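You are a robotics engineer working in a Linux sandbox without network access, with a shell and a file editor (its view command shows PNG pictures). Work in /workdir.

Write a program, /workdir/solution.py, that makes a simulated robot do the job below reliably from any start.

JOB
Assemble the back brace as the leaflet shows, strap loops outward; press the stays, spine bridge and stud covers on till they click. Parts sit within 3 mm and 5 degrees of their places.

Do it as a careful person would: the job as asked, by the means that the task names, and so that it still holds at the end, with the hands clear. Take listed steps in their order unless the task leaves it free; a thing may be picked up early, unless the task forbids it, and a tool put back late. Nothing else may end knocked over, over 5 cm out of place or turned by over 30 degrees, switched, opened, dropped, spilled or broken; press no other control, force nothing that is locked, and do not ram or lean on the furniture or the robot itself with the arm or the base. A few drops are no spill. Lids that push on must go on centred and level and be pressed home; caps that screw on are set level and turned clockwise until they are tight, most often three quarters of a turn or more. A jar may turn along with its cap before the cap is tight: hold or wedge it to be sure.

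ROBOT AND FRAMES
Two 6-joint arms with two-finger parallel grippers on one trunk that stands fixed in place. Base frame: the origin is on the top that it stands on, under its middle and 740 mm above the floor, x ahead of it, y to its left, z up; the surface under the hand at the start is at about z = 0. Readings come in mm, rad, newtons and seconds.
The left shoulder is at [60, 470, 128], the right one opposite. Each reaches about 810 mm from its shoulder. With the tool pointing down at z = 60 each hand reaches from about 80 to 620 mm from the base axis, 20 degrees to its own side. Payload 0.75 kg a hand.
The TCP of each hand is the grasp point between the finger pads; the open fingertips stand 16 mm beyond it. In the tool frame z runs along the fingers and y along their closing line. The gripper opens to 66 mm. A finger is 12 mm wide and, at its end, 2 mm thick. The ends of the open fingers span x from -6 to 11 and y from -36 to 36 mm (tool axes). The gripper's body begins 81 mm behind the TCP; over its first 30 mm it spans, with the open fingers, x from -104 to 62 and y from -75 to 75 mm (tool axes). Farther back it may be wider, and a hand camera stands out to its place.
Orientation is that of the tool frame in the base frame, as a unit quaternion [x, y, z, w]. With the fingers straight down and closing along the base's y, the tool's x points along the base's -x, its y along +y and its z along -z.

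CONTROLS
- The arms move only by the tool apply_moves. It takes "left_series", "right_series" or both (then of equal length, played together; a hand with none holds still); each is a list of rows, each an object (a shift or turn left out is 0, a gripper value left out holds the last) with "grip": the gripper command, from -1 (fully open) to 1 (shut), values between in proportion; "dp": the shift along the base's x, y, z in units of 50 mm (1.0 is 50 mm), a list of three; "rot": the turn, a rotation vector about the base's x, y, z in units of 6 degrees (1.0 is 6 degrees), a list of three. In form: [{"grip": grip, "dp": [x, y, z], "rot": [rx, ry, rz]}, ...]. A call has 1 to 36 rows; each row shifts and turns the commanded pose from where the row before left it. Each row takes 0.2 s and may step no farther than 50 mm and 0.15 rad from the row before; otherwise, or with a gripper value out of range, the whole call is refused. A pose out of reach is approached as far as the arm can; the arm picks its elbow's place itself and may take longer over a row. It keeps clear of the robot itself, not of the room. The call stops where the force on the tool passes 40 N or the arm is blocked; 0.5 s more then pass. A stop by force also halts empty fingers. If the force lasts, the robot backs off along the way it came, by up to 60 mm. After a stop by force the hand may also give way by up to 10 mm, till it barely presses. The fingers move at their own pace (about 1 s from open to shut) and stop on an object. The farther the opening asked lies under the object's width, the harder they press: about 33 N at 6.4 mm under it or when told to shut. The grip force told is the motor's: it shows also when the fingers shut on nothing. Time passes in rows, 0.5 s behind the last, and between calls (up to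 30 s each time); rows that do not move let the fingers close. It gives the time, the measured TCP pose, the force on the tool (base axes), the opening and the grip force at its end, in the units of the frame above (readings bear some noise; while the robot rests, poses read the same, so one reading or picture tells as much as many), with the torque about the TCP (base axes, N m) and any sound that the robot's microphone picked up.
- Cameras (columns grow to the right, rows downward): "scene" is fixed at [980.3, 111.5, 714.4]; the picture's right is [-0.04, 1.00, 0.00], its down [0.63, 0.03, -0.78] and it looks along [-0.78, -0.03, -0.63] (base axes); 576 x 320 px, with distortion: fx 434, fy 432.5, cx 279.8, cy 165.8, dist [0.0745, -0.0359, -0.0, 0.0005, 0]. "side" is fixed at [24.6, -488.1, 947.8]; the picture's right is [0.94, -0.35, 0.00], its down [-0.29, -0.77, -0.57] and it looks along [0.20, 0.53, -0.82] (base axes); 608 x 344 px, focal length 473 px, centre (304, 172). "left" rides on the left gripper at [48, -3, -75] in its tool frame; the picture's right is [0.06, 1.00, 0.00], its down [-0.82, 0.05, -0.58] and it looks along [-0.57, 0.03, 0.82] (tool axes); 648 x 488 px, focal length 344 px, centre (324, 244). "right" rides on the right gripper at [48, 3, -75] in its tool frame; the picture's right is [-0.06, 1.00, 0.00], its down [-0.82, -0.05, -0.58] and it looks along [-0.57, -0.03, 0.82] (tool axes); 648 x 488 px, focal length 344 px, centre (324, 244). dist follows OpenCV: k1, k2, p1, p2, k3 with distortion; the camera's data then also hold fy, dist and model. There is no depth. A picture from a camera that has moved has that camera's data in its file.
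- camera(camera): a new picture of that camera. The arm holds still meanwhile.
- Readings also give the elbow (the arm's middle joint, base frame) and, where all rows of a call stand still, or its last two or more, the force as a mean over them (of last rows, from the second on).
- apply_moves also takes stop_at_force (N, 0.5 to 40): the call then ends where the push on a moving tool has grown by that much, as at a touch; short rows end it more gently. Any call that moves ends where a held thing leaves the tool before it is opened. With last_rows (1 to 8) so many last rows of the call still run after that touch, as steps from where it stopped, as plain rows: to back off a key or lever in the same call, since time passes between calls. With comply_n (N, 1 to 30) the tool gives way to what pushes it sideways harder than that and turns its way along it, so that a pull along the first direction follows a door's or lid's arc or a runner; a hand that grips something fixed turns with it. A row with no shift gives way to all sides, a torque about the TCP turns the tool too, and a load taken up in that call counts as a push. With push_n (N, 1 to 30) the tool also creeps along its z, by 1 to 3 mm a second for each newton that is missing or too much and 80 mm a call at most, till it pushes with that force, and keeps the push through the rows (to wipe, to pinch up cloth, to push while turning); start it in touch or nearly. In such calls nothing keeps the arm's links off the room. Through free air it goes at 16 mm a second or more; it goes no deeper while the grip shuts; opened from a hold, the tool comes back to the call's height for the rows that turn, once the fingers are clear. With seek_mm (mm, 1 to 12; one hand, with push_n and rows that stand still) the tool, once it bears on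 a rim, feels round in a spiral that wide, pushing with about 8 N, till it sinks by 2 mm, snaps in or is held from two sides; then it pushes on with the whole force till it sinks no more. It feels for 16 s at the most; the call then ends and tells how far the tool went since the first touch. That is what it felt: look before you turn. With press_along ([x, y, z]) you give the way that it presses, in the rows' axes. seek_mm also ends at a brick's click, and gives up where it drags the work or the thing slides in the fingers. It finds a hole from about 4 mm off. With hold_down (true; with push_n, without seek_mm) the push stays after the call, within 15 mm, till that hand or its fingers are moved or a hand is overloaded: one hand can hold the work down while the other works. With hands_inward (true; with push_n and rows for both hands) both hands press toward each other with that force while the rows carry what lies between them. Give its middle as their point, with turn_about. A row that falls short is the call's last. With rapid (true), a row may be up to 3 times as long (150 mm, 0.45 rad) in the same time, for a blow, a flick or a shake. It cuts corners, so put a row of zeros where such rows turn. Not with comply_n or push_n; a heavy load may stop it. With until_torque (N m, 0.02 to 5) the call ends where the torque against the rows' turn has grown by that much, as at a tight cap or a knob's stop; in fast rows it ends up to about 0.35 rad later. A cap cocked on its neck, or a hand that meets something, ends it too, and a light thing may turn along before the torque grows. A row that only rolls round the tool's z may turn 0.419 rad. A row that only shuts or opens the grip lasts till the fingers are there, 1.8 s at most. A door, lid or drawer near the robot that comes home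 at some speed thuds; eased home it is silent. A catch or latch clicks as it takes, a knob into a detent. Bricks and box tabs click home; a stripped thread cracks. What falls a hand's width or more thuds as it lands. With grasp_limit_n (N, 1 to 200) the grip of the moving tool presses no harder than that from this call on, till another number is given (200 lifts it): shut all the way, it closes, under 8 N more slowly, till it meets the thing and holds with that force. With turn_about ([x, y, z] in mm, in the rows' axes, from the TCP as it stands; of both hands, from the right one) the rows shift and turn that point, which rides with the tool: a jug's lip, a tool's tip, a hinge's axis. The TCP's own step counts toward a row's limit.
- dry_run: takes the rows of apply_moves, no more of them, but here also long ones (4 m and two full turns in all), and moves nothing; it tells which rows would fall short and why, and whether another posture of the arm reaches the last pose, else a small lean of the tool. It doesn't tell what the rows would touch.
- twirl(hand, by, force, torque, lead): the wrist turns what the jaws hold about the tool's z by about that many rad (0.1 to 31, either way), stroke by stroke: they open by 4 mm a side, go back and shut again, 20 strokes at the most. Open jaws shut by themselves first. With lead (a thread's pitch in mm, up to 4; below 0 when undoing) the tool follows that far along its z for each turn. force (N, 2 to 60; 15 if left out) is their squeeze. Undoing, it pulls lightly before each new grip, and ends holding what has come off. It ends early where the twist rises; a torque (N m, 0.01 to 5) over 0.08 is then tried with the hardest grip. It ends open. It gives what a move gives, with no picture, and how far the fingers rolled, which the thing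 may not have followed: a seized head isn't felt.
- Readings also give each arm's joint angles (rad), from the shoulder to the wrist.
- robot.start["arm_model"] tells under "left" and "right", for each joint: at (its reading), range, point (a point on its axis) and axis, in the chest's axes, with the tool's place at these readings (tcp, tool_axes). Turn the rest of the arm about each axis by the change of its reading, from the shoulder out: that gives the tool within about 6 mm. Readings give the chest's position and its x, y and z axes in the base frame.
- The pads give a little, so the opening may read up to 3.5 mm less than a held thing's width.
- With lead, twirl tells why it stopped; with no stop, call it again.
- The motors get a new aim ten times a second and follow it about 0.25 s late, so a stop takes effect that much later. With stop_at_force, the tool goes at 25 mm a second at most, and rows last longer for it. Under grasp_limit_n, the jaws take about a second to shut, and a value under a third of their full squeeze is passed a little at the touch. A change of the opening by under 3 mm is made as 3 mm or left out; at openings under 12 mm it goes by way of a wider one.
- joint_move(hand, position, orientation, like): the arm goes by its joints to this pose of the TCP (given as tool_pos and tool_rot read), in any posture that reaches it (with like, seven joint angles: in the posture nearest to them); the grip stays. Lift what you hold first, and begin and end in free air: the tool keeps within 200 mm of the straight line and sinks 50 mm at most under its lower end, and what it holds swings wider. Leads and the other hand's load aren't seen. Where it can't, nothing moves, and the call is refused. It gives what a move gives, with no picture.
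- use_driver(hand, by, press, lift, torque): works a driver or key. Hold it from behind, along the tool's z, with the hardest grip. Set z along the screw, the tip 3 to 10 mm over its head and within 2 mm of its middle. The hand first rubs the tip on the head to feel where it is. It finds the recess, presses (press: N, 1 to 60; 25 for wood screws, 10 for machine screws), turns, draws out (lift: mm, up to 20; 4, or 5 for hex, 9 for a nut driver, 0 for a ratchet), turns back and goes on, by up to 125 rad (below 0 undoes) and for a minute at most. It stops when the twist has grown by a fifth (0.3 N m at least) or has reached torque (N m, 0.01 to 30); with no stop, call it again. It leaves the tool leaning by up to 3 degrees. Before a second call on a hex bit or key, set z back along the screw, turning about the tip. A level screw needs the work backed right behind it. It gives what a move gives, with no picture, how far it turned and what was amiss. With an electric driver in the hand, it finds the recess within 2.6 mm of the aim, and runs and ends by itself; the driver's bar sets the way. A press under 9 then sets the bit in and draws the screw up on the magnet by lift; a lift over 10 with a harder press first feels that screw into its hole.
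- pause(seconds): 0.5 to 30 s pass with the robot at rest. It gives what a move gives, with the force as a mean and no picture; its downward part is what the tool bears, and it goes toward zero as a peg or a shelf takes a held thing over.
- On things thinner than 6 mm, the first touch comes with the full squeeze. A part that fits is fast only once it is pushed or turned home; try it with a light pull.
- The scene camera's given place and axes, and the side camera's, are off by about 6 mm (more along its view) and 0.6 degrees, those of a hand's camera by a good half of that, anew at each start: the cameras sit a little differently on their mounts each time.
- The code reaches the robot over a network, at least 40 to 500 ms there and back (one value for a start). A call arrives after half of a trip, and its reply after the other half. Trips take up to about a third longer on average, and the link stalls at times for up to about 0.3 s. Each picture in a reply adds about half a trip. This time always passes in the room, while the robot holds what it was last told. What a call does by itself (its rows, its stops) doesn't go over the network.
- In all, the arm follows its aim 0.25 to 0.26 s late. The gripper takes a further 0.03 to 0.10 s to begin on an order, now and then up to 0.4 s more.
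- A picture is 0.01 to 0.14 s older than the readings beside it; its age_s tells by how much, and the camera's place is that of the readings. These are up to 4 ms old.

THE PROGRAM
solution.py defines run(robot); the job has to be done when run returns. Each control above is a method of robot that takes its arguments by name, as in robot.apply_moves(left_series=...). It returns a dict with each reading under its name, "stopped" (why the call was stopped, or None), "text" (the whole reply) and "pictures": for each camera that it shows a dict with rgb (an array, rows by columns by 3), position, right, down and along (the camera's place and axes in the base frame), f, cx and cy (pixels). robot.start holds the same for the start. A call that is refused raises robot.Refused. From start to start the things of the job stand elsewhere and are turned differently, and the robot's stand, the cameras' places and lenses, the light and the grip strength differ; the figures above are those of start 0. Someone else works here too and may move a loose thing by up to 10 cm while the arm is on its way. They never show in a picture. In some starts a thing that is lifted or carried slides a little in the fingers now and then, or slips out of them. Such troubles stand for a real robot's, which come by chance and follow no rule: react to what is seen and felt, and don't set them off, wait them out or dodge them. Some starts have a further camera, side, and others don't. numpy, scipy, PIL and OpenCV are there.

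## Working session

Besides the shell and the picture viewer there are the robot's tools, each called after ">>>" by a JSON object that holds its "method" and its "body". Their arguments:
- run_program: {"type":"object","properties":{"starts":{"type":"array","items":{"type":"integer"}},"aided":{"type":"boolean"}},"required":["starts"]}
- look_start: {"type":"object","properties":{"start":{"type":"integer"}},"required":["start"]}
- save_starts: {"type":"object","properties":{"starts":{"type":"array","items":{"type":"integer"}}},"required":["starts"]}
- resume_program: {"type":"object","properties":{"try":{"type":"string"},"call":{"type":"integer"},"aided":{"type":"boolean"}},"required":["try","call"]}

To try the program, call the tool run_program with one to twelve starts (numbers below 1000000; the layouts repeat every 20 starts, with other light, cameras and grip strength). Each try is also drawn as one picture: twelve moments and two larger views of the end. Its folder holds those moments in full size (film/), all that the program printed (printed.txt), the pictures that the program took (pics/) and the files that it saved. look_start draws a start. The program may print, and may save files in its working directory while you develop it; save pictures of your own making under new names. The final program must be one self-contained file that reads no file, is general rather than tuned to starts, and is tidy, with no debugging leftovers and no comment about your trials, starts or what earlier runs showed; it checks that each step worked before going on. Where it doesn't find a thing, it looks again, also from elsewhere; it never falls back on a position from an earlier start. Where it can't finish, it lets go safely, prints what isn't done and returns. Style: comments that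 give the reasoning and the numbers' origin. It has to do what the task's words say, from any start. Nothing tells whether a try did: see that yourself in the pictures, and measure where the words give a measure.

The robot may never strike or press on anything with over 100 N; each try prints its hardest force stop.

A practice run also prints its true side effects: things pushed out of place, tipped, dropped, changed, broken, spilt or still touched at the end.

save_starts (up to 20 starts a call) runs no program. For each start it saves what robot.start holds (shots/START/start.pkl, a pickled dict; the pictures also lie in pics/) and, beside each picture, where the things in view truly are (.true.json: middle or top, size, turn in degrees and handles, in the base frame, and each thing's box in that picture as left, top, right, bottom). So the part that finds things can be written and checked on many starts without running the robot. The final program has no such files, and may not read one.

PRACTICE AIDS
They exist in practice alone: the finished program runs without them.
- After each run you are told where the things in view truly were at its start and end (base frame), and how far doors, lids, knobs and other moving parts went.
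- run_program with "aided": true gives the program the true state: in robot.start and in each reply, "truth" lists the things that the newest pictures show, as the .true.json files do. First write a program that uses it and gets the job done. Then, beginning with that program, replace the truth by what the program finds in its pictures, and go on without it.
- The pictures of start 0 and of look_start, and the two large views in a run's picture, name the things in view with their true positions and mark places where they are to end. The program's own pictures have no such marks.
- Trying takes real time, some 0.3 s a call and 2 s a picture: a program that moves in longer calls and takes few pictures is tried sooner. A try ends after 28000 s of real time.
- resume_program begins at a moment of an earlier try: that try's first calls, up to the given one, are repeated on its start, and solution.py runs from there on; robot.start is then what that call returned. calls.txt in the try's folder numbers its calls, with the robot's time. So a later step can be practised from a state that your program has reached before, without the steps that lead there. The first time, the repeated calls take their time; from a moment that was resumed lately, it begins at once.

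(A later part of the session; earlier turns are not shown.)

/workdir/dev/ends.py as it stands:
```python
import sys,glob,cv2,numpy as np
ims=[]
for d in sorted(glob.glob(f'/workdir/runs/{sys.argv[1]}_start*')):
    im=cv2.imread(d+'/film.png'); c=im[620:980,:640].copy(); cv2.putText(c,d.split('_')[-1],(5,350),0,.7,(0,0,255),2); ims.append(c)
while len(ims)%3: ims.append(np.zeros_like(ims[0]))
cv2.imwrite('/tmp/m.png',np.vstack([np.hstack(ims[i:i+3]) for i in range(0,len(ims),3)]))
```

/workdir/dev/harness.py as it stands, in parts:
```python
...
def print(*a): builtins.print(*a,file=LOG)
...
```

View /tmp/m.png

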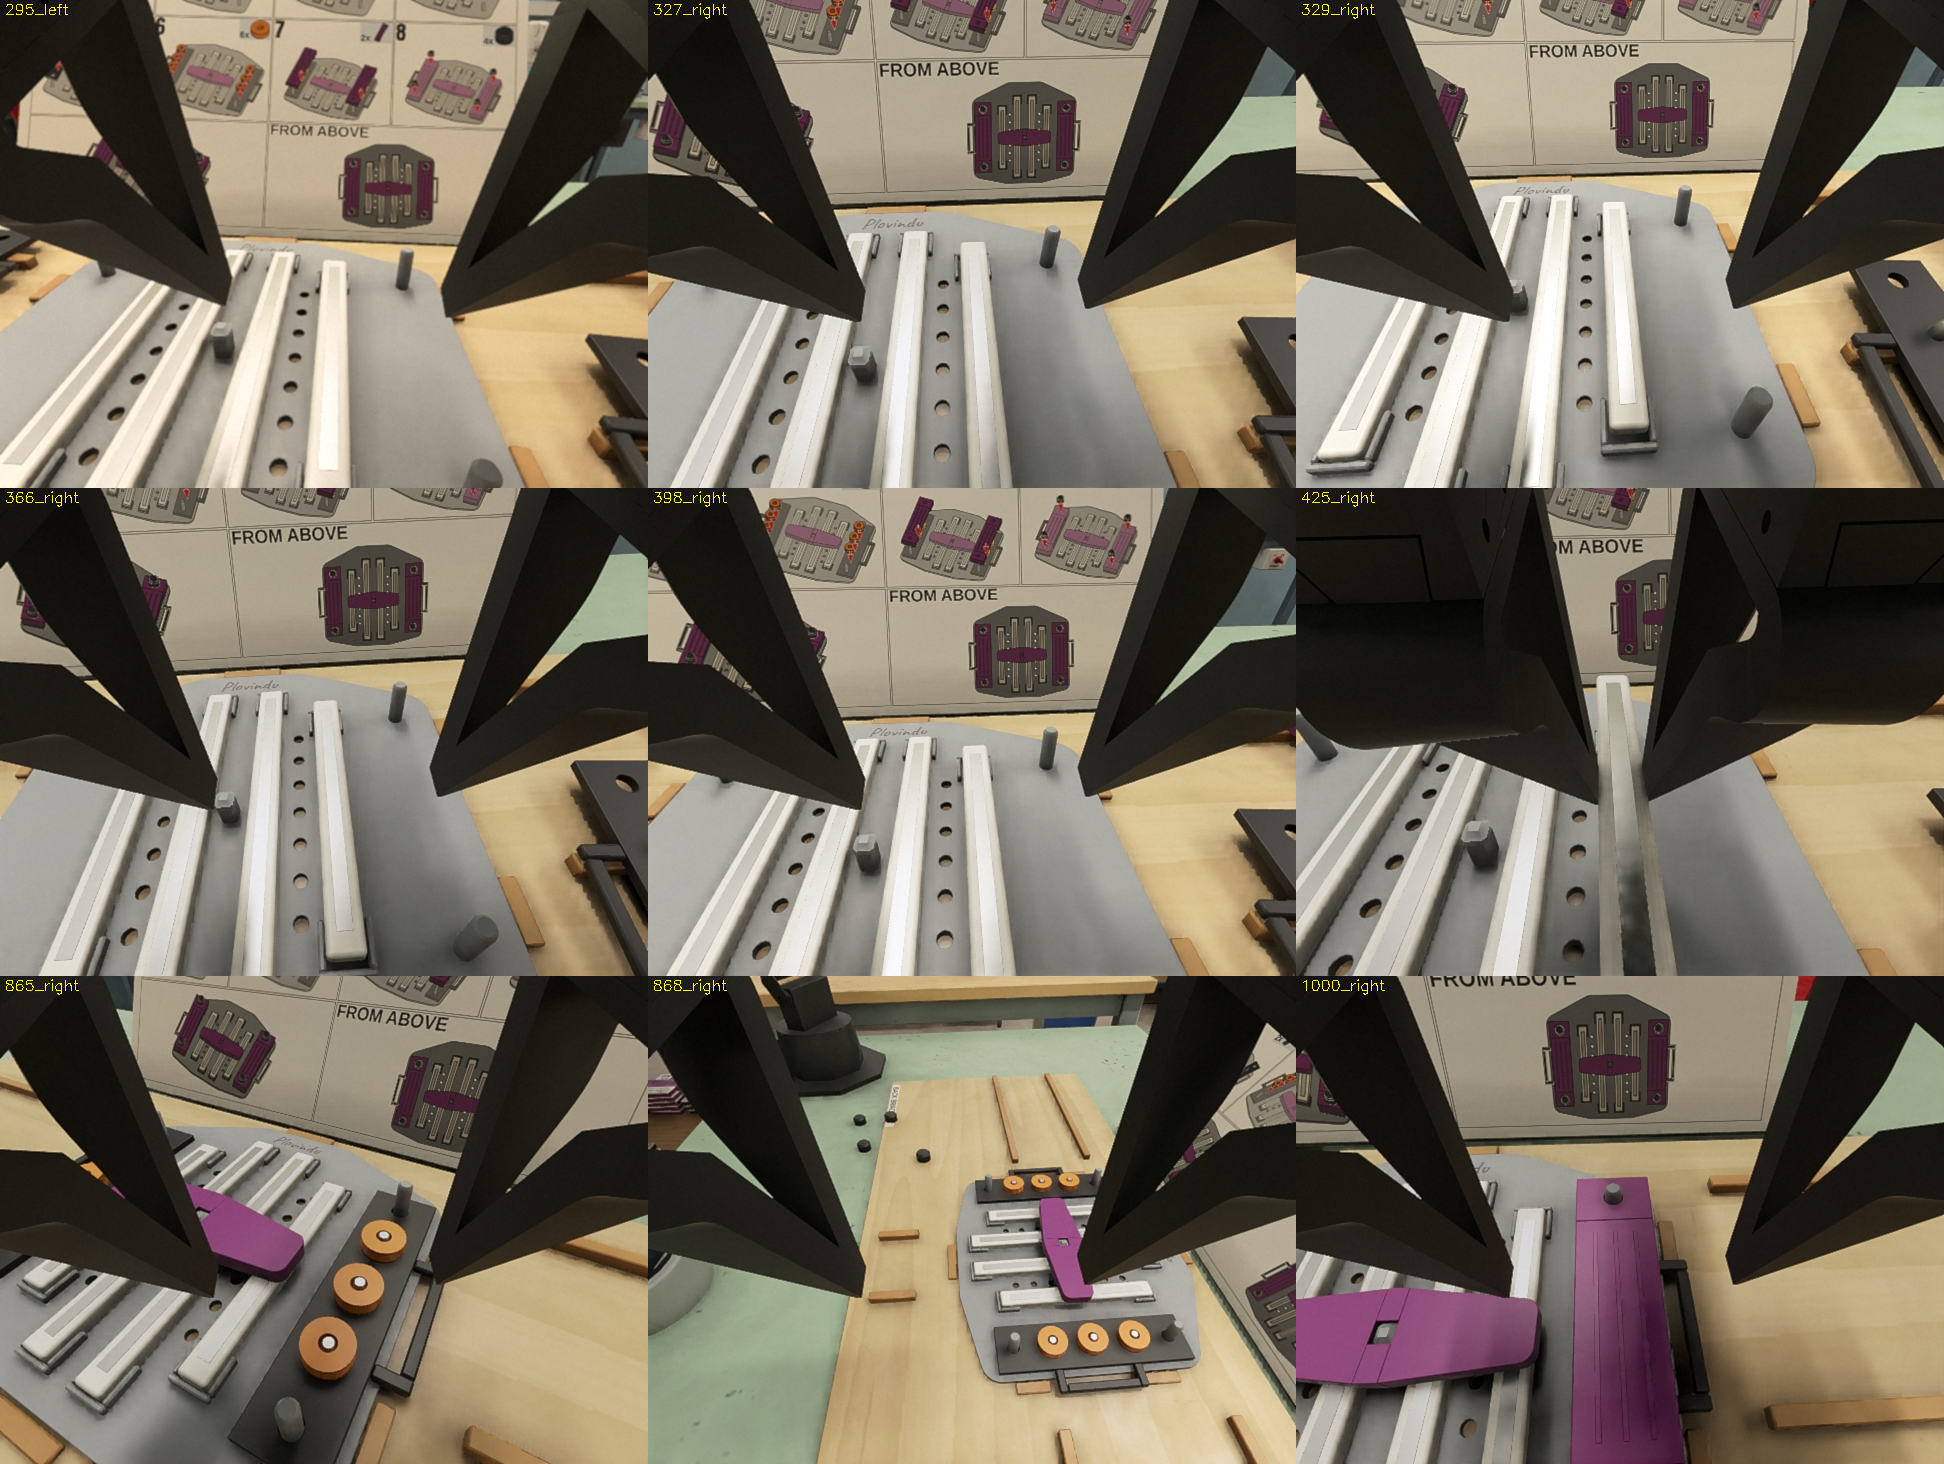

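>>> {"method": "run_program", "body": {"starts": [121,122,123,125,126,128,130,144]}}

```text
start 121: the program ran to its end; ended at 1651 s after 1082 calls; force stops 0; side effects: none; picture: runs/051_start121/film.png
truly, at the start (base frame, mm): pulley carrier middle [405.0, -228.0, 24.0], turned -90.0 degrees; lace pulley middle [169.0, -236.0, 4.0], turned 46.0 degrees; lace pulley middle [193.0, -339.0, 13.0], turned -40.0 degrees; lace pulley middle [194.0, -178.0, 13.0], turned -165.0 degrees; pulley cover middle [405.0, -315.0, 24.0], turned -90.0 degrees; pulley carrier middle [405.0, 122.0, 24.0], turned -90.0 degrees; lace pulley middle [158.0, 15.0, 4.0], turned 162.0 degrees; lace pulley middle [64.0, -124.0, 4.0], turned -101.0 degrees; lace pulley middle [168.0, -117.0, 4.0], turned 172.0 degrees; pulley cover middle [436.0, -399.0, 16.0], turned 103.0 degrees; short stay middle [405.0, 276.0, 21.0], turned -90.0 degrees; long stay middle [405.0, 320.0, 21.0], turned -90.0 degrees; long stay middle [405.0, 232.0, 21.0], turned -90.0 degrees; short stay middle [405.0, 188.0, 21.0], turned -90.0 degrees; stud cover middle [49.0, 155.0, 6.0], turned -102.0 degrees; stud cover middle [219.0, 284.0, 15.0], turned 115.0 degrees
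truly, at the end (base frame, mm): pulley carrier middle [382.0, -142.0, 20.0], turned -90.0 degrees; lace pulley middle [382.0, -135.0, 22.0], turned 75.0 degrees; lace pulley middle [351.0, -134.0, 22.0], turned -42.0 degrees; lace pulley middle [413.0, -134.0, 22.0], turned 165.0 degrees; pulley cover middle [381.0, 45.0, 25.0], turned -90.0 degrees; pulley carrier middle [382.0, 53.0, 20.0], turned 90.0 degrees; lace pulley middle [412.0, 45.0, 22.0], turned -168.0 degrees; lace pulley middle [351.0, 45.0, 22.0], turned 5.0 degrees; lace pulley middle [382.0, 45.0, 22.0], turned -143.0 degrees; pulley cover middle [381.0, -135.0, 25.0], turned 90.0 degrees; short stay middle [381.0, 3.0, 17.0], turned -90.0 degrees; long stay middle [381.0, -29.0, 17.0], turned -90.0 degrees; long stay middle [381.0, -61.0, 17.0], turned -90.0 degrees; short stay middle [381.0, -93.0, 17.0], turned 90.0 degrees; stud cover middle [321.0, 45.0, 38.0], turned -71.0 degrees; stud cover middle [441.0, 45.0, 38.0], turned 85.0 degrees
The brace is assembled.

start 122: the program ran to its end; ended at 1331 s after 968 calls; force stops 0; side effects: none; picture: runs/051_start122/film.png
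truly, at the start (base frame, mm): pulley carrier middle [405.0, -128.0, 24.0], turned -90.0 degrees; lace pulley middle [150.0, -113.0, 4.0], turned -44.0 degrees; lace pulley middle [150.0, -230.0, 4.0], turned 155.0 degrees; lace pulley middle [238.0, -31.0, 13.0], turned -169.0 degrees; pulley cover middle [405.0, -215.0, 24.0], turned -90.0 degrees; pulley carrier middle [405.0, 222.0, 24.0], turned -90.0 degrees; lace pulley middle [169.0, -190.0, 4.0], turned 111.0 degrees; lace pulley middle [146.0, -3.0, 4.0], turned 22.0 degrees; lace pulley middle [121.0, -64.0, 4.0], turned -47.0 degrees; pulley cover middle [405.0, -290.0, 24.0], turned -90.0 degrees; short stay middle [405.0, 376.0, 21.0], turned -90.0 degrees; long stay middle [405.0, 420.0, 21.0], turned -90.0 degrees; long stay middle [405.0, 332.0, 21.0], turned -90.0 degrees; short stay middle [405.0, 288.0, 21.0], turned -90.0 degrees; stud cover middle [282.0, 298.0, 15.0], turned -56.0 degrees; stud cover middle [176.0, 275.0, 6.0], turned -73.0 degrees
truly, at the end (base frame, mm): pulley carrier middle [381.0, -44.0, 20.0], turned -90.0 degrees; lace pulley middle [412.0, -35.0, 22.0], turned -74.0 degrees; lace pulley middle [351.0, -35.0, 22.0], turned 111.0 degrees; lace pulley middle [381.0, 144.0, 22.0], turned -136.0 degrees; pulley cover middle [381.0, 144.0, 25.0], turned 90.0 degrees; pulley carrier middle [381.0, 152.0, 20.0], turned 90.0 degrees; lace pulley middle [381.0, -36.0, 22.0], turned 156.0 degrees; lace pulley middle [411.0, 144.0, 22.0], turned 66.0 degrees; lace pulley middle [349.0, 144.0, 22.0], turned 14.0 degrees; pulley cover middle [380.0, -36.0, 25.0], turned -90.0 degrees; short stay middle [381.0, 102.0, 17.0], turned -90.0 degrees; long stay middle [381.0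, 70.0, 17.0], turned -90.0 degrees; long stay middle [381.0, 38.0, 17.0], turned -90.0 degrees; short stay middle [381.0, 6.0, 17.0], turned -90.0 degrees; stud cover middle [321.0, 144.0, 38.0], turned -69.0 degrees; stud cover middle [441.0, -36.0, 38.0], turned -148.0 degrees
The brace is assembled.

start 123: the program ran to its end; ended at 1616 s after 1119 calls; force stops 0; side effects: none; picture: runs/051_start123/film.png
truly, at the start (base frame, mm): pulley carrier middle [320.0, -52.0, 22.0], turned -90.0 degrees; lace pulley middle [283.0, -186.0, 13.0], turned -94.0 degrees; lace pulley middle [178.0, -133.0, 9.0], turned 104.0 degrees; lace pulley middle [109.0, -75.0, 4.0], turned 141.0 degrees; pulley cover middle [457.0, -185.0, 16.0], turned 88.0 degrees; pulley carrier middle [405.0, 272.0, 24.0], turned -90.0 degrees; lace pulley middle [141.0, -179.0, 4.0], turned 98.0 degrees; lace pulley middle [142.0, 35.0, 4.0], turned 139.0 degrees; lace pulley middle [120.0, 120.0, 4.0], turned 111.0 degrees; pulley cover middle [365.0, -268.0, 16.0], turned 90.0 degrees; short stay middle [405.0, 426.0, 21.0], turned -90.0 degrees; long stay middle [405.0, 470.0, 21.0], turned -90.0 degrees; long stay middle [405.0, 382.0, 21.0], turned -90.0 degrees; short stay middle [405.0, 338.0, 21.0], turned -90.0 degrees; stud cover middle [238.0, 394.0, 15.0], turned -35.0 degrees; stud cover middle [141.0, 363.0, 6.0], turned 160.0 degrees
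truly, at the end (base frame, mm): pulley carrier middle [380.0, 7.0, 20.0], turned -91.0 degrees; lace pulley middle [349.0, 15.0, 22.0], turned -124.0 degrees; lace pulley middle [411.0, 15.0, 22.0], turned 165.0 degrees; lace pulley middle [351.0, 194.0, 22.0], turned -162.0 degrees; pulley cover middle [381.0, 195.0, 25.0], turned -90.0 degrees; pulley carrier middle [382.0, 203.0, 20.0], turned 90.0 degrees; lace pulley middle [381.0, 15.0, 22.0], turned 86.0 degrees; lace pulley middle [382.0, 194.0, 22.0], turned -175.0 degrees; lace pulley middle [413.0, 195.0, 22.0], turned 155.0 degrees; pulley cover middle [380.0, 16.0, 25.0], turned -90.0 degrees; short stay middle [381.0, 153.0, 17.0], turned -90.0 degrees; long stay middle [381.0, 121.0, 17.0], turned -90.0 degrees; long stay middle [381.0, 89.0, 17.0], turned -90.0 degrees; short stay middle [380.0, 57.0, 17.0], turned -90.0 degrees; stud cover middle [441.0, 195.0, 38.0], turned -33.0 degrees; stud cover middle [321.0, 196.0, 38.0], turned 161.0 degrees
Trouble in step 7: the left arm was stopped: stopped in row 6 (left hand): the held thing left the tool; the commanded pose is now the measured one.
Trouble in step 7: the left arm was stopped: stopped in row 7 (left hand): the held thing left the tool; the commanded pose is now the measured one.
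The brace is assembled.

start 125: the program ran to its end; ended at 1465 s after 989 calls; force stops 0; side effects: none; picture: runs/051_start125/film.png
truly, at the start (base frame, mm): pulley carrier middle [326.0, -71.0, 23.0], turned -97.0 degrees; lace pulley middle [201.0, -14.0, 13.0], turned 119.0 degrees; lace pulley middle [91.0, 43.0, 4.0], turned 105.0 degrees; lace pulley middle [201.0, -94.0, 13.0], turned 160.0 degrees; pulley cover middle [449.0, -144.0, 16.0], turned -88.0 degrees; pulley carrier middle [405.0, 272.0, 24.0], turned -90.0 degrees; lace pulley middle [154.0, -175.0, 4.0], turned 104.0 degrees; lace pulley middle [77.0, 122.0, 4.0], turned 178.0 degrees; lace pulley middle [76.0, 2.0, 4.0], turned -15.0 degrees; pulley cover middle [353.0, -220.0, 16.0], turned 79.0 degrees; short stay middle [405.0, 426.0, 21.0], turned -90.0 degrees; long stay middle [405.0, 470.0, 21.0], turned -90.0 degrees; long stay middle [405.0, 382.0, 21.0], turned -90.0 degrees; short stay middle [405.0, 338.0, 21.0], turned -90.0 degrees; stud cover middle [294.0, 489.0, 15.0], turned -40.0 degrees; stud cover middle [256.0, 406.0, 15.0], turned 77.0 degrees
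truly, at the end (base frame, mm): pulley carrier middle [380.0, 7.0, 20.0], turned -90.0 degrees; lace pulley middle [411.0, 14.0, 22.0], turned 148.0 degrees; lace pulley middle [380.0, 194.0, 22.0], turned 90.0 degrees; lace pulley middle [380.0, 14.0, 22.0], turned -170.0 degrees; pulley cover middle [381.0, 194.0, 25.0], turned 90.0 degrees; pulley carrier middle [381.0, 202.0, 20.0], turned 90.0 degrees; lace pulley middle [349.0, 15.0, 22.0], turned 74.0 degrees; lace pulley middle [411.0, 194.0, 22.0], turned -121.0 degrees; lace pulley middle [350.0, 194.0, 22.0], turned 2.0 degrees; pulley cover middle [381.0, 15.0, 25.0], turned 90.0 degrees; short stay middle [380.0, 152.0, 17.0], turned -90.0 degrees; long stay middle [380.0, 120.0, 17.0], turned -90.0 degrees; long stay middle [380.0, 88.0, 17.0], turned -90.0 degrees; short stay middle [380.0, 56.0, 17.0], turned -90.0 degrees; stud cover middle [440.0, 194.0, 38.0], turned -70.0 degrees; stud cover middle [440.0, 14.0, 38.0], turned -25.0 degrees
The brace is assembled.

start 126: the program ran to its end; ended at 1605 s after 1030 calls; force stops 0; side effects: none; picture: runs/051_start126/film.png
truly, at the start (base frame, mm): pulley carrier middle [405.0, -228.0, 24.0], turned -90.0 degrees; lace pulley middle [160.0, -108.0, 4.0], turned -154.0 degrees; lace pulley middle [189.0, -320.0, 13.0], turned 143.0 degrees; lace pulley middle [223.0, -250.0, 13.0], turned -169.0 degrees; pulley cover middle [405.0, -315.0, 24.0], turned -90.0 degrees; pulley carrier middle [405.0, 122.0, 24.0], turned -90.0 degrees; lace pulley middle [282.0, -202.0, 13.0], turned -166.0 degrees; lace pulley middle [148.0, -258.0, 4.0], turned 145.0 degrees; lace pulley middle [148.0, -176.0, 4.0], turned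 85.0 degrees; pulley cover middle [405.0, -390.0, 24.0], turned -90.0 degrees; short stay middle [405.0, 276.0, 21.0], turned -90.0 degrees; long stay middle [405.0, 320.0, 21.0], turned -90.0 degrees; long stay middle [405.0, 232.0, 21.0], turned -90.0 degrees; short stay middle [405.0, 188.0, 21.0], turned -90.0 degrees; stud cover middle [279.0, 232.0, 15.0], turned 73.0 degrees; stud cover middle [233.0, 91.0, 15.0], turned 133.0 degrees
truly, at the end (base frame, mm): pulley carrier middle [382.0, -143.0, 20.0], turned -90.0 degrees; lace pulley middle [411.0, 46.0, 22.0], turned -124.0 degrees; lace pulley middle [351.0, -135.0, 22.0], turned 128.0 degrees; lace pulley middle [412.0, -135.0, 22.0], turned 162.0 degrees; pulley cover middle [381.0, 45.0, 25.0], turned -90.0 degrees; pulley carrier middle [380.0, 53.0, 20.0], turned 90.0 degrees; lace pulley middle [349.0, 45.0, 22.0], turned -165.0 degrees; lace pulley middle [382.0, -135.0, 22.0], turned 116.0 degrees; lace pulley middle [380.0, 46.0, 22.0], turned 115.0 degrees; pulley cover middle [381.0, -135.0, 25.0], turned -90.0 degrees; short stay middle [381.0, 4.0, 17.0], turned -90.0 degrees; long stay middle [381.0, -28.0, 17.0], turned -90.0 degrees; long stay middle [381.0, -60.0, 17.0], turned -90.0 degrees; short stay middle [381.0, -92.0, 17.0], turned 90.0 degrees; stud cover middle [441.0, -134.0, 38.0], turned 11.0 degrees; stud cover middle [321.0, -135.0, 38.0], turned 104.0 degrees
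The brace is assembled.

start 128: the program ran to its end; ended at 1398 s after 982 calls; force stops 0; side effects: none; picture: runs/051_start128/film.png
truly, at the start (base frame, mm): pulley carrier middle [405.0, -128.0, 24.0], turned -90.0 degrees; lace pulley middle [221.0, -227.0, 13.0], turned 121.0 degrees; lace pulley middle [150.0, -22.0, 4.0], turned 154.0 degrees; lace pulley middle [166.0, 21.0, 4.0], turned -87.0 degrees; pulley cover middle [358.0, -212.0, 16.0], turned -70.0 degrees; pulley carrier middle [405.0, 222.0, 24.0], turned -90.0 degrees; lace pulley middle [117.0, 91.0, 4.0], turned 178.0 degrees; lace pulley middle [230.0, -98.0, 13.0], turned 38.0 degrees; lace pulley middle [189.0, -181.0, 13.0], turned -23.0 degrees; pulley cover middle [481.0, -249.0, 21.0], turned 11.0 degrees; short stay middle [405.0, 376.0, 21.0], turned -90.0 degrees; long stay middle [405.0, 420.0, 21.0], turned -90.0 degrees; long stay middle [405.0, 332.0, 21.0], turned -90.0 degrees; short stay middle [405.0, 288.0, 21.0], turned -90.0 degrees; stud cover middle [188.0, 281.0, 15.0], turned -122.0 degrees; stud cover middle [273.0, 435.0, 15.0], turned 86.0 degrees
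truly, at the end (base frame, mm): pulley carrier middle [381.0, -43.0, 20.0], turned -91.0 degrees; lace pulley middle [350.0, -35.0, 22.0], turned 90.0 degrees; lace pulley middle [351.0, 144.0, 22.0], turned -179.0 degrees; lace pulley middle [382.0, 144.0, 22.0], turned -103.0 degrees; pulley cover middle [382.0, 144.0, 25.0], turned 90.0 degrees; pulley carrier middle [382.0, 152.0, 20.0], turned 90.0 degrees; lace pulley middle [413.0, 144.0, 22.0], turned -122.0 degrees; lace pulley middle [412.0, -36.0, 22.0], turned 22.0 degrees; lace pulley middle [381.0, -35.0, 22.0], turned -55.0 degrees; pulley cover middle [380.0, -36.0, 25.0], turned 90.0 degrees; short stay middle [381.0, 102.0, 17.0], turned -90.0 degrees; long stay middle [381.0, 70.0, 17.0], turned -90.0 degrees; long stay middle [381.0, 38.0, 17.0], turned -90.0 degrees; short stay middle [381.0, 6.0, 17.0], turned -90.0 degrees; stud cover middle [321.0, 145.0, 38.0], turned -108.0 degrees; stud cover middle [441.0, 144.0, 38.0], turned 54.0 degrees
The brace is assembled.

start 130: the program ran to its end; ended at 1837 s after 995 calls; force stops 0; side effects: none; picture: runs/051_start130/film.png
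truly, at the start (base frame, mm): pulley carrier middle [405.0, -128.0, 24.0], turned -90.0 degrees; lace pulley middle [178.0, -182.0, 9.0], turned -1.0 degrees; lace pulley middle [230.0, -36.0, 13.0], turned 51.0 degrees; lace pulley middle [145.0, -40.0, 4.0], turned 88.0 degrees; pulley cover middle [374.0, -210.0, 16.0], turned 69.0 degrees; pulley carrier middle [405.0, 222.0, 24.0], turned -90.0 degrees; lace pulley middle [156.0, 2.0, 4.0], turned -123.0 degrees; lace pulley middle [188.0, -93.0, 13.0], turned -36.0 degrees; lace pulley middle [248.0, -241.0, 13.0], turned -173.0 degrees; pulley cover middle [405.0, -290.0, 24.0], turned -90.0 degrees; short stay middle [405.0, 376.0, 21.0], turned -90.0 degrees; long stay middle [405.0, 420.0, 21.0], turned -90.0 degrees; long stay middle [405.0, 332.0, 21.0], turned -90.0 degrees; short stay middle [405.0, 288.0, 21.0], turned -90.0 degrees; stud cover middle [144.0, 344.0, 6.0], turned 89.0 degrees; stud cover middle [150.0, 214.0, 6.0], turned 20.0 degrees
truly, at the end (base frame, mm): pulley carrier middle [381.0, -43.0, 20.0], turned -90.0 degrees; lace pulley middle [381.0, -34.0, 22.0], turned -106.0 degrees; lace pulley middle [380.0, 145.0, 22.0], turned 81.0 degrees; lace pulley middle [349.0, 145.0, 22.0], turned 133.0 degrees; pulley cover middle [382.0, 145.0, 25.0], turned -91.0 degrees; pulley carrier middle [381.0, 153.0, 20.0], turned 89.0 degrees; lace pulley middle [412.0, 144.0, 22.0], turned -78.0 degrees; lace pulley middle [412.0, -35.0, 22.0], turned -67.0 degrees; lace pulley middle [350.0, -35.0, 22.0], turned 170.0 degrees; pulley cover middle [380.0, -35.0, 25.0], turned -90.0 degrees; short stay middle [381.0, 103.0, 17.0], turned -90.0 degrees; long stay middle [381.0, 71.0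, 17.0], turned -90.0 degrees; long stay middle [381.0, 39.0, 17.0], turned -90.0 degrees; short stay middle [380.0, 7.0, 17.0], turned -90.0 degrees; stud cover middle [321.0, 145.0, 38.0], turned 102.0 degrees; stud cover middle [320.0, -35.0, 38.0], turned 34.0 degrees
The brace is assembled.

start 144: the program ran to its end; ended at 1528 s after 1044 calls; force stops 0; side effects: none; picture: runs/051_start144/film.png
truly, at the start (base frame, mm): pulley carrier middle [405.0, -228.0, 24.0], turned -90.0 degrees; lace pulley middle [114.0, -104.0, 4.0], turned -58.0 degrees; lace pulley middle [270.0, -227.0, 13.0], turned -70.0 degrees; lace pulley middle [251.0, -342.0, 13.0], turned -47.0 degrees; pulley cover middle [425.0, -296.0, 20.0], turned 96.0 degrees; pulley carrier middle [405.0, 122.0, 24.0], turned -90.0 degrees; lace pulley middle [145.0, -163.0, 4.0], turned 121.0 degrees; lace pulley middle [149.0, -331.0, 4.0], turned -116.0 degrees; lace pulley middle [158.0, -251.0, 4.0], turned 166.0 degrees; pulley cover middle [506.0, -371.0, 17.0], turned 98.0 degrees; short stay middle [405.0, 276.0, 21.0], turned -90.0 degrees; long stay middle [405.0, 320.0, 21.0], turned -90.0 degrees; long stay middle [405.0, 232.0, 21.0], turned -90.0 degrees; short stay middle [405.0, 188.0, 21.0], turned -90.0 degrees; stud cover middle [248.0, 90.0, 15.0], turned 31.0 degrees; stud cover middle [148.0, 289.0, 6.0], turned -34.0 degrees
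truly, at the end (base frame, mm): pulley carrier middle [382.0, -142.0, 20.0], turned -90.0 degrees; lace pulley middle [412.0, 46.0, 22.0], turned -12.0 degrees; lace pulley middle [350.0, 46.0, 22.0], turned -72.0 degrees; pulley cover middle [381.0, 46.0, 25.0], turned 90.0 degrees; pulley carrier middle [381.0, 54.0, 20.0], turned 90.0 degrees; lace pulley middle [381.0, 47.0, 22.0], turned 60.0 degrees; lace pulley middle [382.0, -134.0, 22.0], turned -148.0 degrees; lace pulley middle [413.0, -134.0, 22.0], turned 136.0 degrees; pulley cover middle [381.0, -135.0, 25.0], turned 90.0 degrees; short stay middle [381.0, 4.0, 17.0], turned -90.0 degrees; long stay middle [381.0, -28.0, 17.0], turned -90.0 degrees; long stay middle [381.0, -60.0, 17.0], turned -90.0 degrees; short stay middle [381.0, -92.0, 17.0], turned 90.0 degrees; stud cover middle [321.0, -135.0, 38.0], turned 16.0 degrees; stud cover middle [441.0, 46.0, 38.0], turned -93.0 degrees; stud cover middle [441.0, -134.0, 38.0], turned 104.0 degrees
The brace is assembled.
```

```bash
cd /workdir && python dev/ends.py 051
```

```text
(no output)
```

View /tmp/m.png

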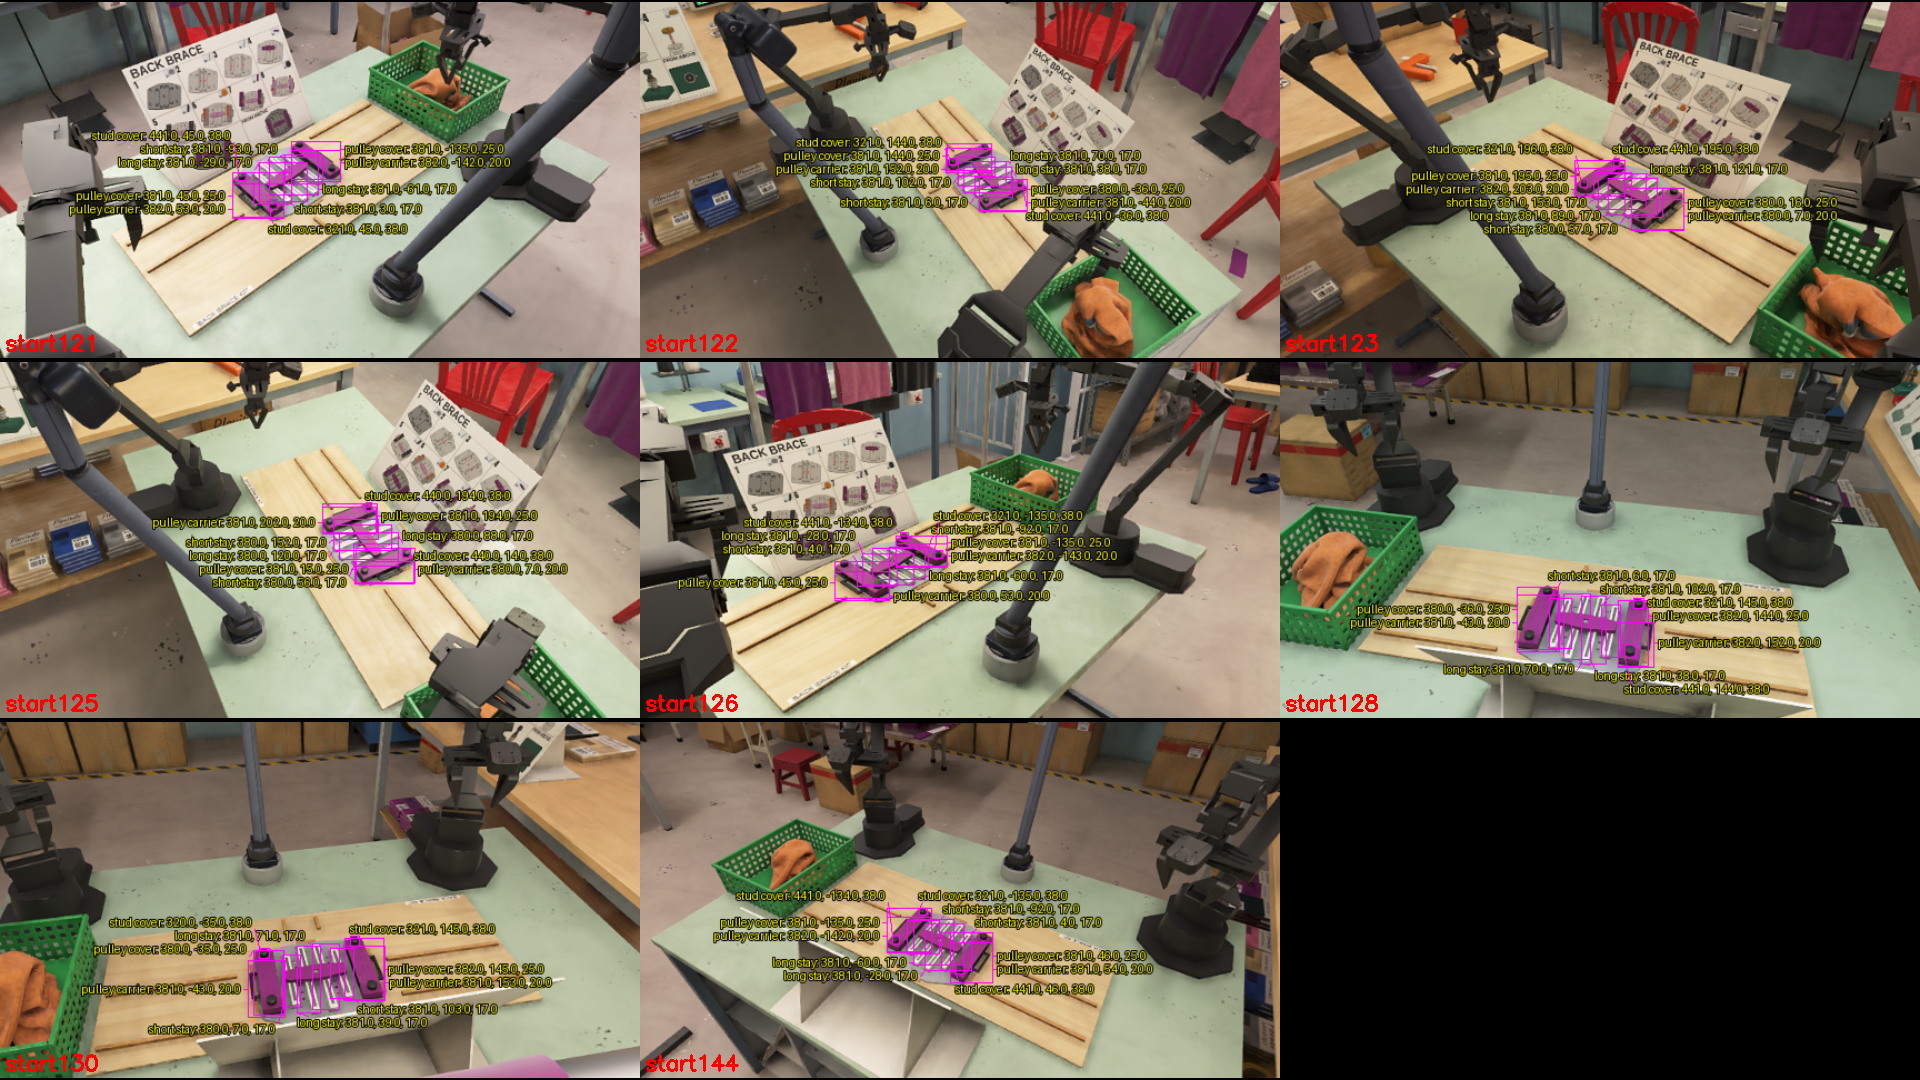

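```bash
cd /workdir && cat > /tmp/last.py <<'E'
import glob,cv2,numpy as np,os,json
ims=[]
for d in sorted(glob.glob('/workdir/runs/049_start*')+glob.glob('/workdir/runs/05[01]_start*')):
    fs=sorted(glob.glob(d+'/pics/*.png'),key=lambda f:int(os.path.basename(f).split('_')[0]))
    im=cv2.imread(fs[-1])[::-1,::-1].copy(); im=cv2.resize(im,None,fx=.6,fy=.6,interpolation=cv2.INTER_AREA)
    cv2.putText(im,d.split('_')[-1],(5,18),0,.6,(0,255,255),2); ims.append(im)
ims=[cv2.resize(i,(389,293)) for i in ims]
cv2.imwrite('/tmp/m.png',np.vstack([np.hstack(ims[i:i+5]) for i in range(0,20,5)]))
E
python /tmp/last.py; cat runs/049_start*/printed.txt runs/05[01]_start*/printed.txt | sort | uniq -c; for d in runs/049_start* runs/05[01]_start*; do cmp -s $d/solution.py solution.py || echo differs $d; done
grep -n -i -E "debug|start [0-9]|trial|earlier run|open\(|truth|pickle|imwrite|\.json|TODO" solution.py; sed -n 1,50p solution.py
```

```text
     20 The brace is assembled.
      1 Trouble in step 13: the pulley is not between the fingers.
      1 Trouble in step 14: the pulley cover is no longer where it was.
      1 Trouble in step 15: the pulley cover is no longer where it was.
      1 Trouble in step 18: the stud cover lies otherwise than it seemed to.
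      2 Trouble in step 2: the long stay does not sit at its place.
      1 Trouble in step 4: the short stay did not click.
      2 Trouble in step 4: the short stay is not seen at its place.
      1 Trouble in step 7: the left arm was stopped: stopped in row 6 (left hand): the held thing left the tool; the commanded pose is now the measured one.
      1 Trouble in step 7: the left arm was stopped: stopped in row 7 (left hand): the held thing left the tool; the commanded pose is now the measured one.
      1 Trouble in step 7: the pulley carrier is no longer where it was.
655:            trials = np.repeat(best, 1500 // len(best), 0)
656:            trials = np.vstack([best, trials + random.normal(size=trials.shape) * radius])
657:            score = -0.004 * len(J) * (trials ** 2).sum(1)
661:                at = np.rint(trials @ (rate[:, :6] @ basis).T).astype(int) - edges.steps[0]
663:            best = trials[np.argsort(-score)[:10]]
"""Assembles the back brace as its leaflet shows: four stays, the spine bridge, two pulley carriers
with their strap loops outward, six pulleys, two pulley covers and four stud covers.

The guides take in misses of little more than a millimetre, while the arms' readings are out by
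several mm and degrees.  So each arm first learns its errors from hand-camera views of the panel,
and all work is then done in the panel's frame.  The table is surveyed, and each part is looked at
again before it is gripped, in the fingers together with its place, and after it has been let go.
A part that has to click counts as fitted only when the click has been heard.  Whatever goes wrong
leads to a fresh survey and another try.
"""

import contextlib
import copy
import functools
import itertools

import cv2
import numpy as np
from scipy.linalg import block_diag
from scipy.optimize import linprog
from scipy.spatial import ConvexHull
from scipy.spatial.transform import Rotation

# ----------------------------------------------------------------------------------------------
# Poses.  Lengths are in mm and angles in rad; a pose is a 4 x 4 matrix.
# ----------------------------------------------------------------------------------------------

X, Y, Z = np.eye(3)
DEG = np.pi / 180


def unit(v):
    v = np.asarray(v, float)
    return v / np.maximum(np.linalg.norm(v, axis=-1, keepdims=True), 1e-12)


def wrap(angle, period=2 * np.pi):
    return (angle + period / 2) % period - period / 2


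def rot(vector):
    return cv2.Rodrigues(np.asarray(vector, float))[0]


def rotvec(matrix):
    return Rotation.from_matrix(matrix).as_rotvec()


def pose(position=(0, 0, 0), axes=None):
    T = np.eye(4)
```

View /tmp/m.png

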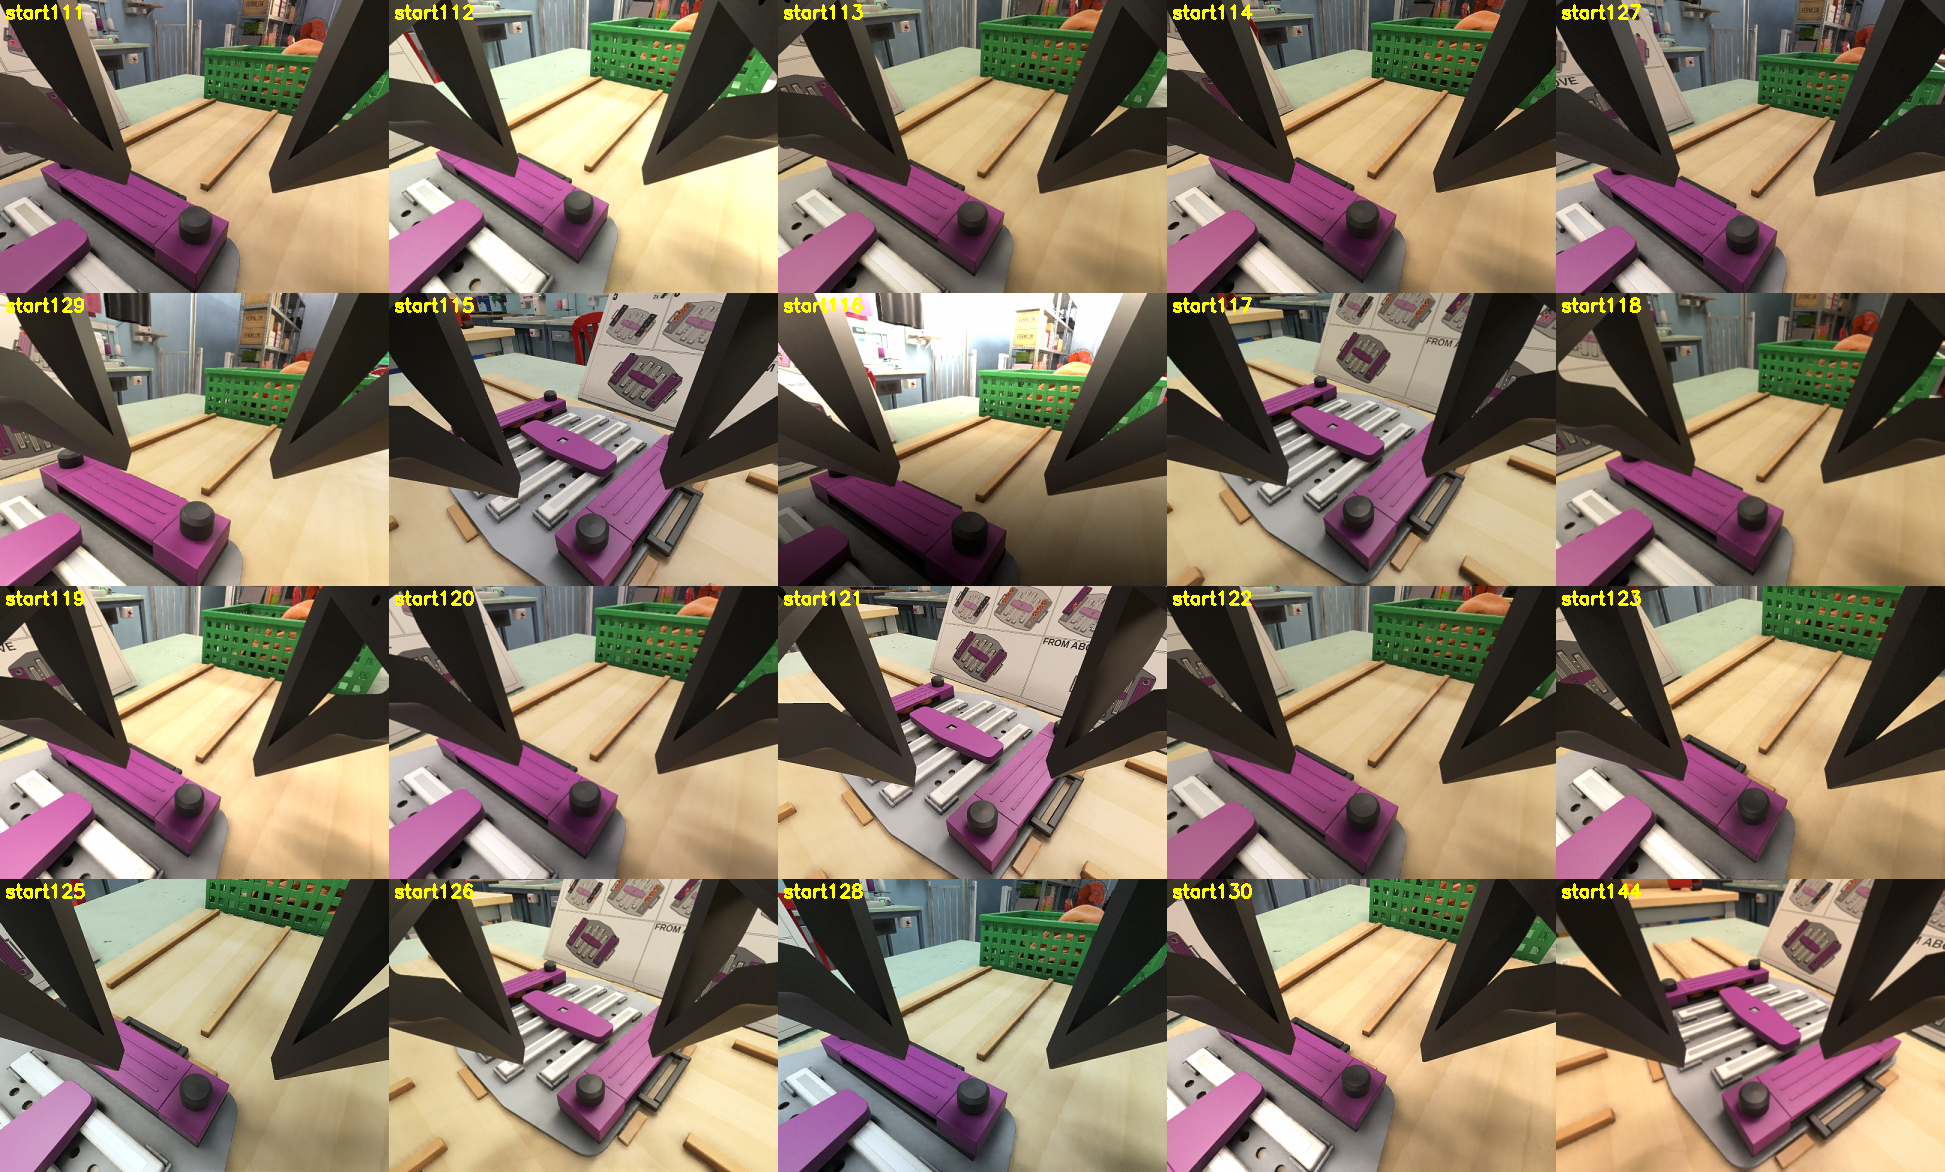

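```bash
cd /workdir && cat > /tmp/fin.py <<'E'
import glob,cv2,numpy as np,os
ims=[]
for d in sorted(glob.glob('/workdir/runs/049_start*')+glob.glob('/workdir/runs/05[01]_start*')):
    im=cv2.imread(sorted(glob.glob(d+'/film/11_*.png'))[0])
    h=cv2.cvtColor(im,cv2.COLOR_BGR2HSV)
    m=((h[...,0]>138)&(h[...,0]<168)&(h[...,1]>110)&(h[...,2]>70)).astype(np.float32)
    H,W=m.shape
    yy,xx=np.mgrid[:H,:W]
    s=cv2.GaussianBlur(m,(0,0),W/28)*np.exp(-((xx-W/2)**2+(yy-H*.58)**2)/(2*(W/6)**2))
    y,x=np.unravel_index(s.argmax(),s.shape)
    w=int(W*.15)
    c=cv2.getRectSubPix(im,(2*w,int(1.5*w)),(float(x),float(y)))
    c=cv2.resize(c,(389,293),interpolation=cv2.INTER_CUBIC)
    cv2.putText(c,d.split('_')[-1],(5,18),0,.6,(0,255,255),2); ims.append(c)
print(im.shape)
cv2.imwrite('/tmp/m.png',np.vstack([np.hstack(ims[i:i+5]) for i in range(0,20,5)]))
E
python /tmp/fin.py; ls runs/051_start144/pics/*.png | xargs -n1 basename | sort -n | tr '\n' ' '
```

```text
(400, 640, 3)
000_left.png 000_right.png 000_scene.png 000_side.png 008_left.png 011_left.png 014_left.png 016_left.png 019_left.png 022_left.png 024_left.png 028_left.png 031_left.png 033_left.png 035_left.png 038_left.png 042_right.png 044_right.png 048_right.png 051_right.png 054_right.png 056_right.png 059_right.png 063_right.png 065_right.png 067_right.png 070_right.png 072_right.png 079_left.png 094_left.png 108_left.png 127_left.png 160_left.png 174_left.png 193_left.png 222_left.png 236_left.png 254_left.png 282_left.png 296_left.png 315_right.png 328_right.png 347_right.png 371_right.png 384_right.png 398_right.png 416_right.png 440_left.png 453_left.png 465_left.png 487_left.png 493_right.png 505_right.png 530_right.png 537_left.png 549_left.png 565_left.png 572_right.png 584_right.png 600_right.png 604_right.png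 616_right.png 635_right.png 639_right.png 651_right.png 668_right.png 672_right.png 684_right.png 702_right.png 707_right.png 719_right.png 735_right.png 738_right.png 740_right.png 742_right.png 744_right.png 746_right.png 750_left.png 752_left.png 754_left.png 756_left.png 758_left.png 763_right.png 776_right.png 800_right.png 804_right.png 817_right.png 838_right.png 844_left.png 856_left.png 875_left.png 898_left.png 910_left.png 923_left.png 940_left.png 965_left.png 979_left.png 994_right.png 1012_right.png 1029_right.png 1051_right.png 1063_right.png 1079_right.png 
```

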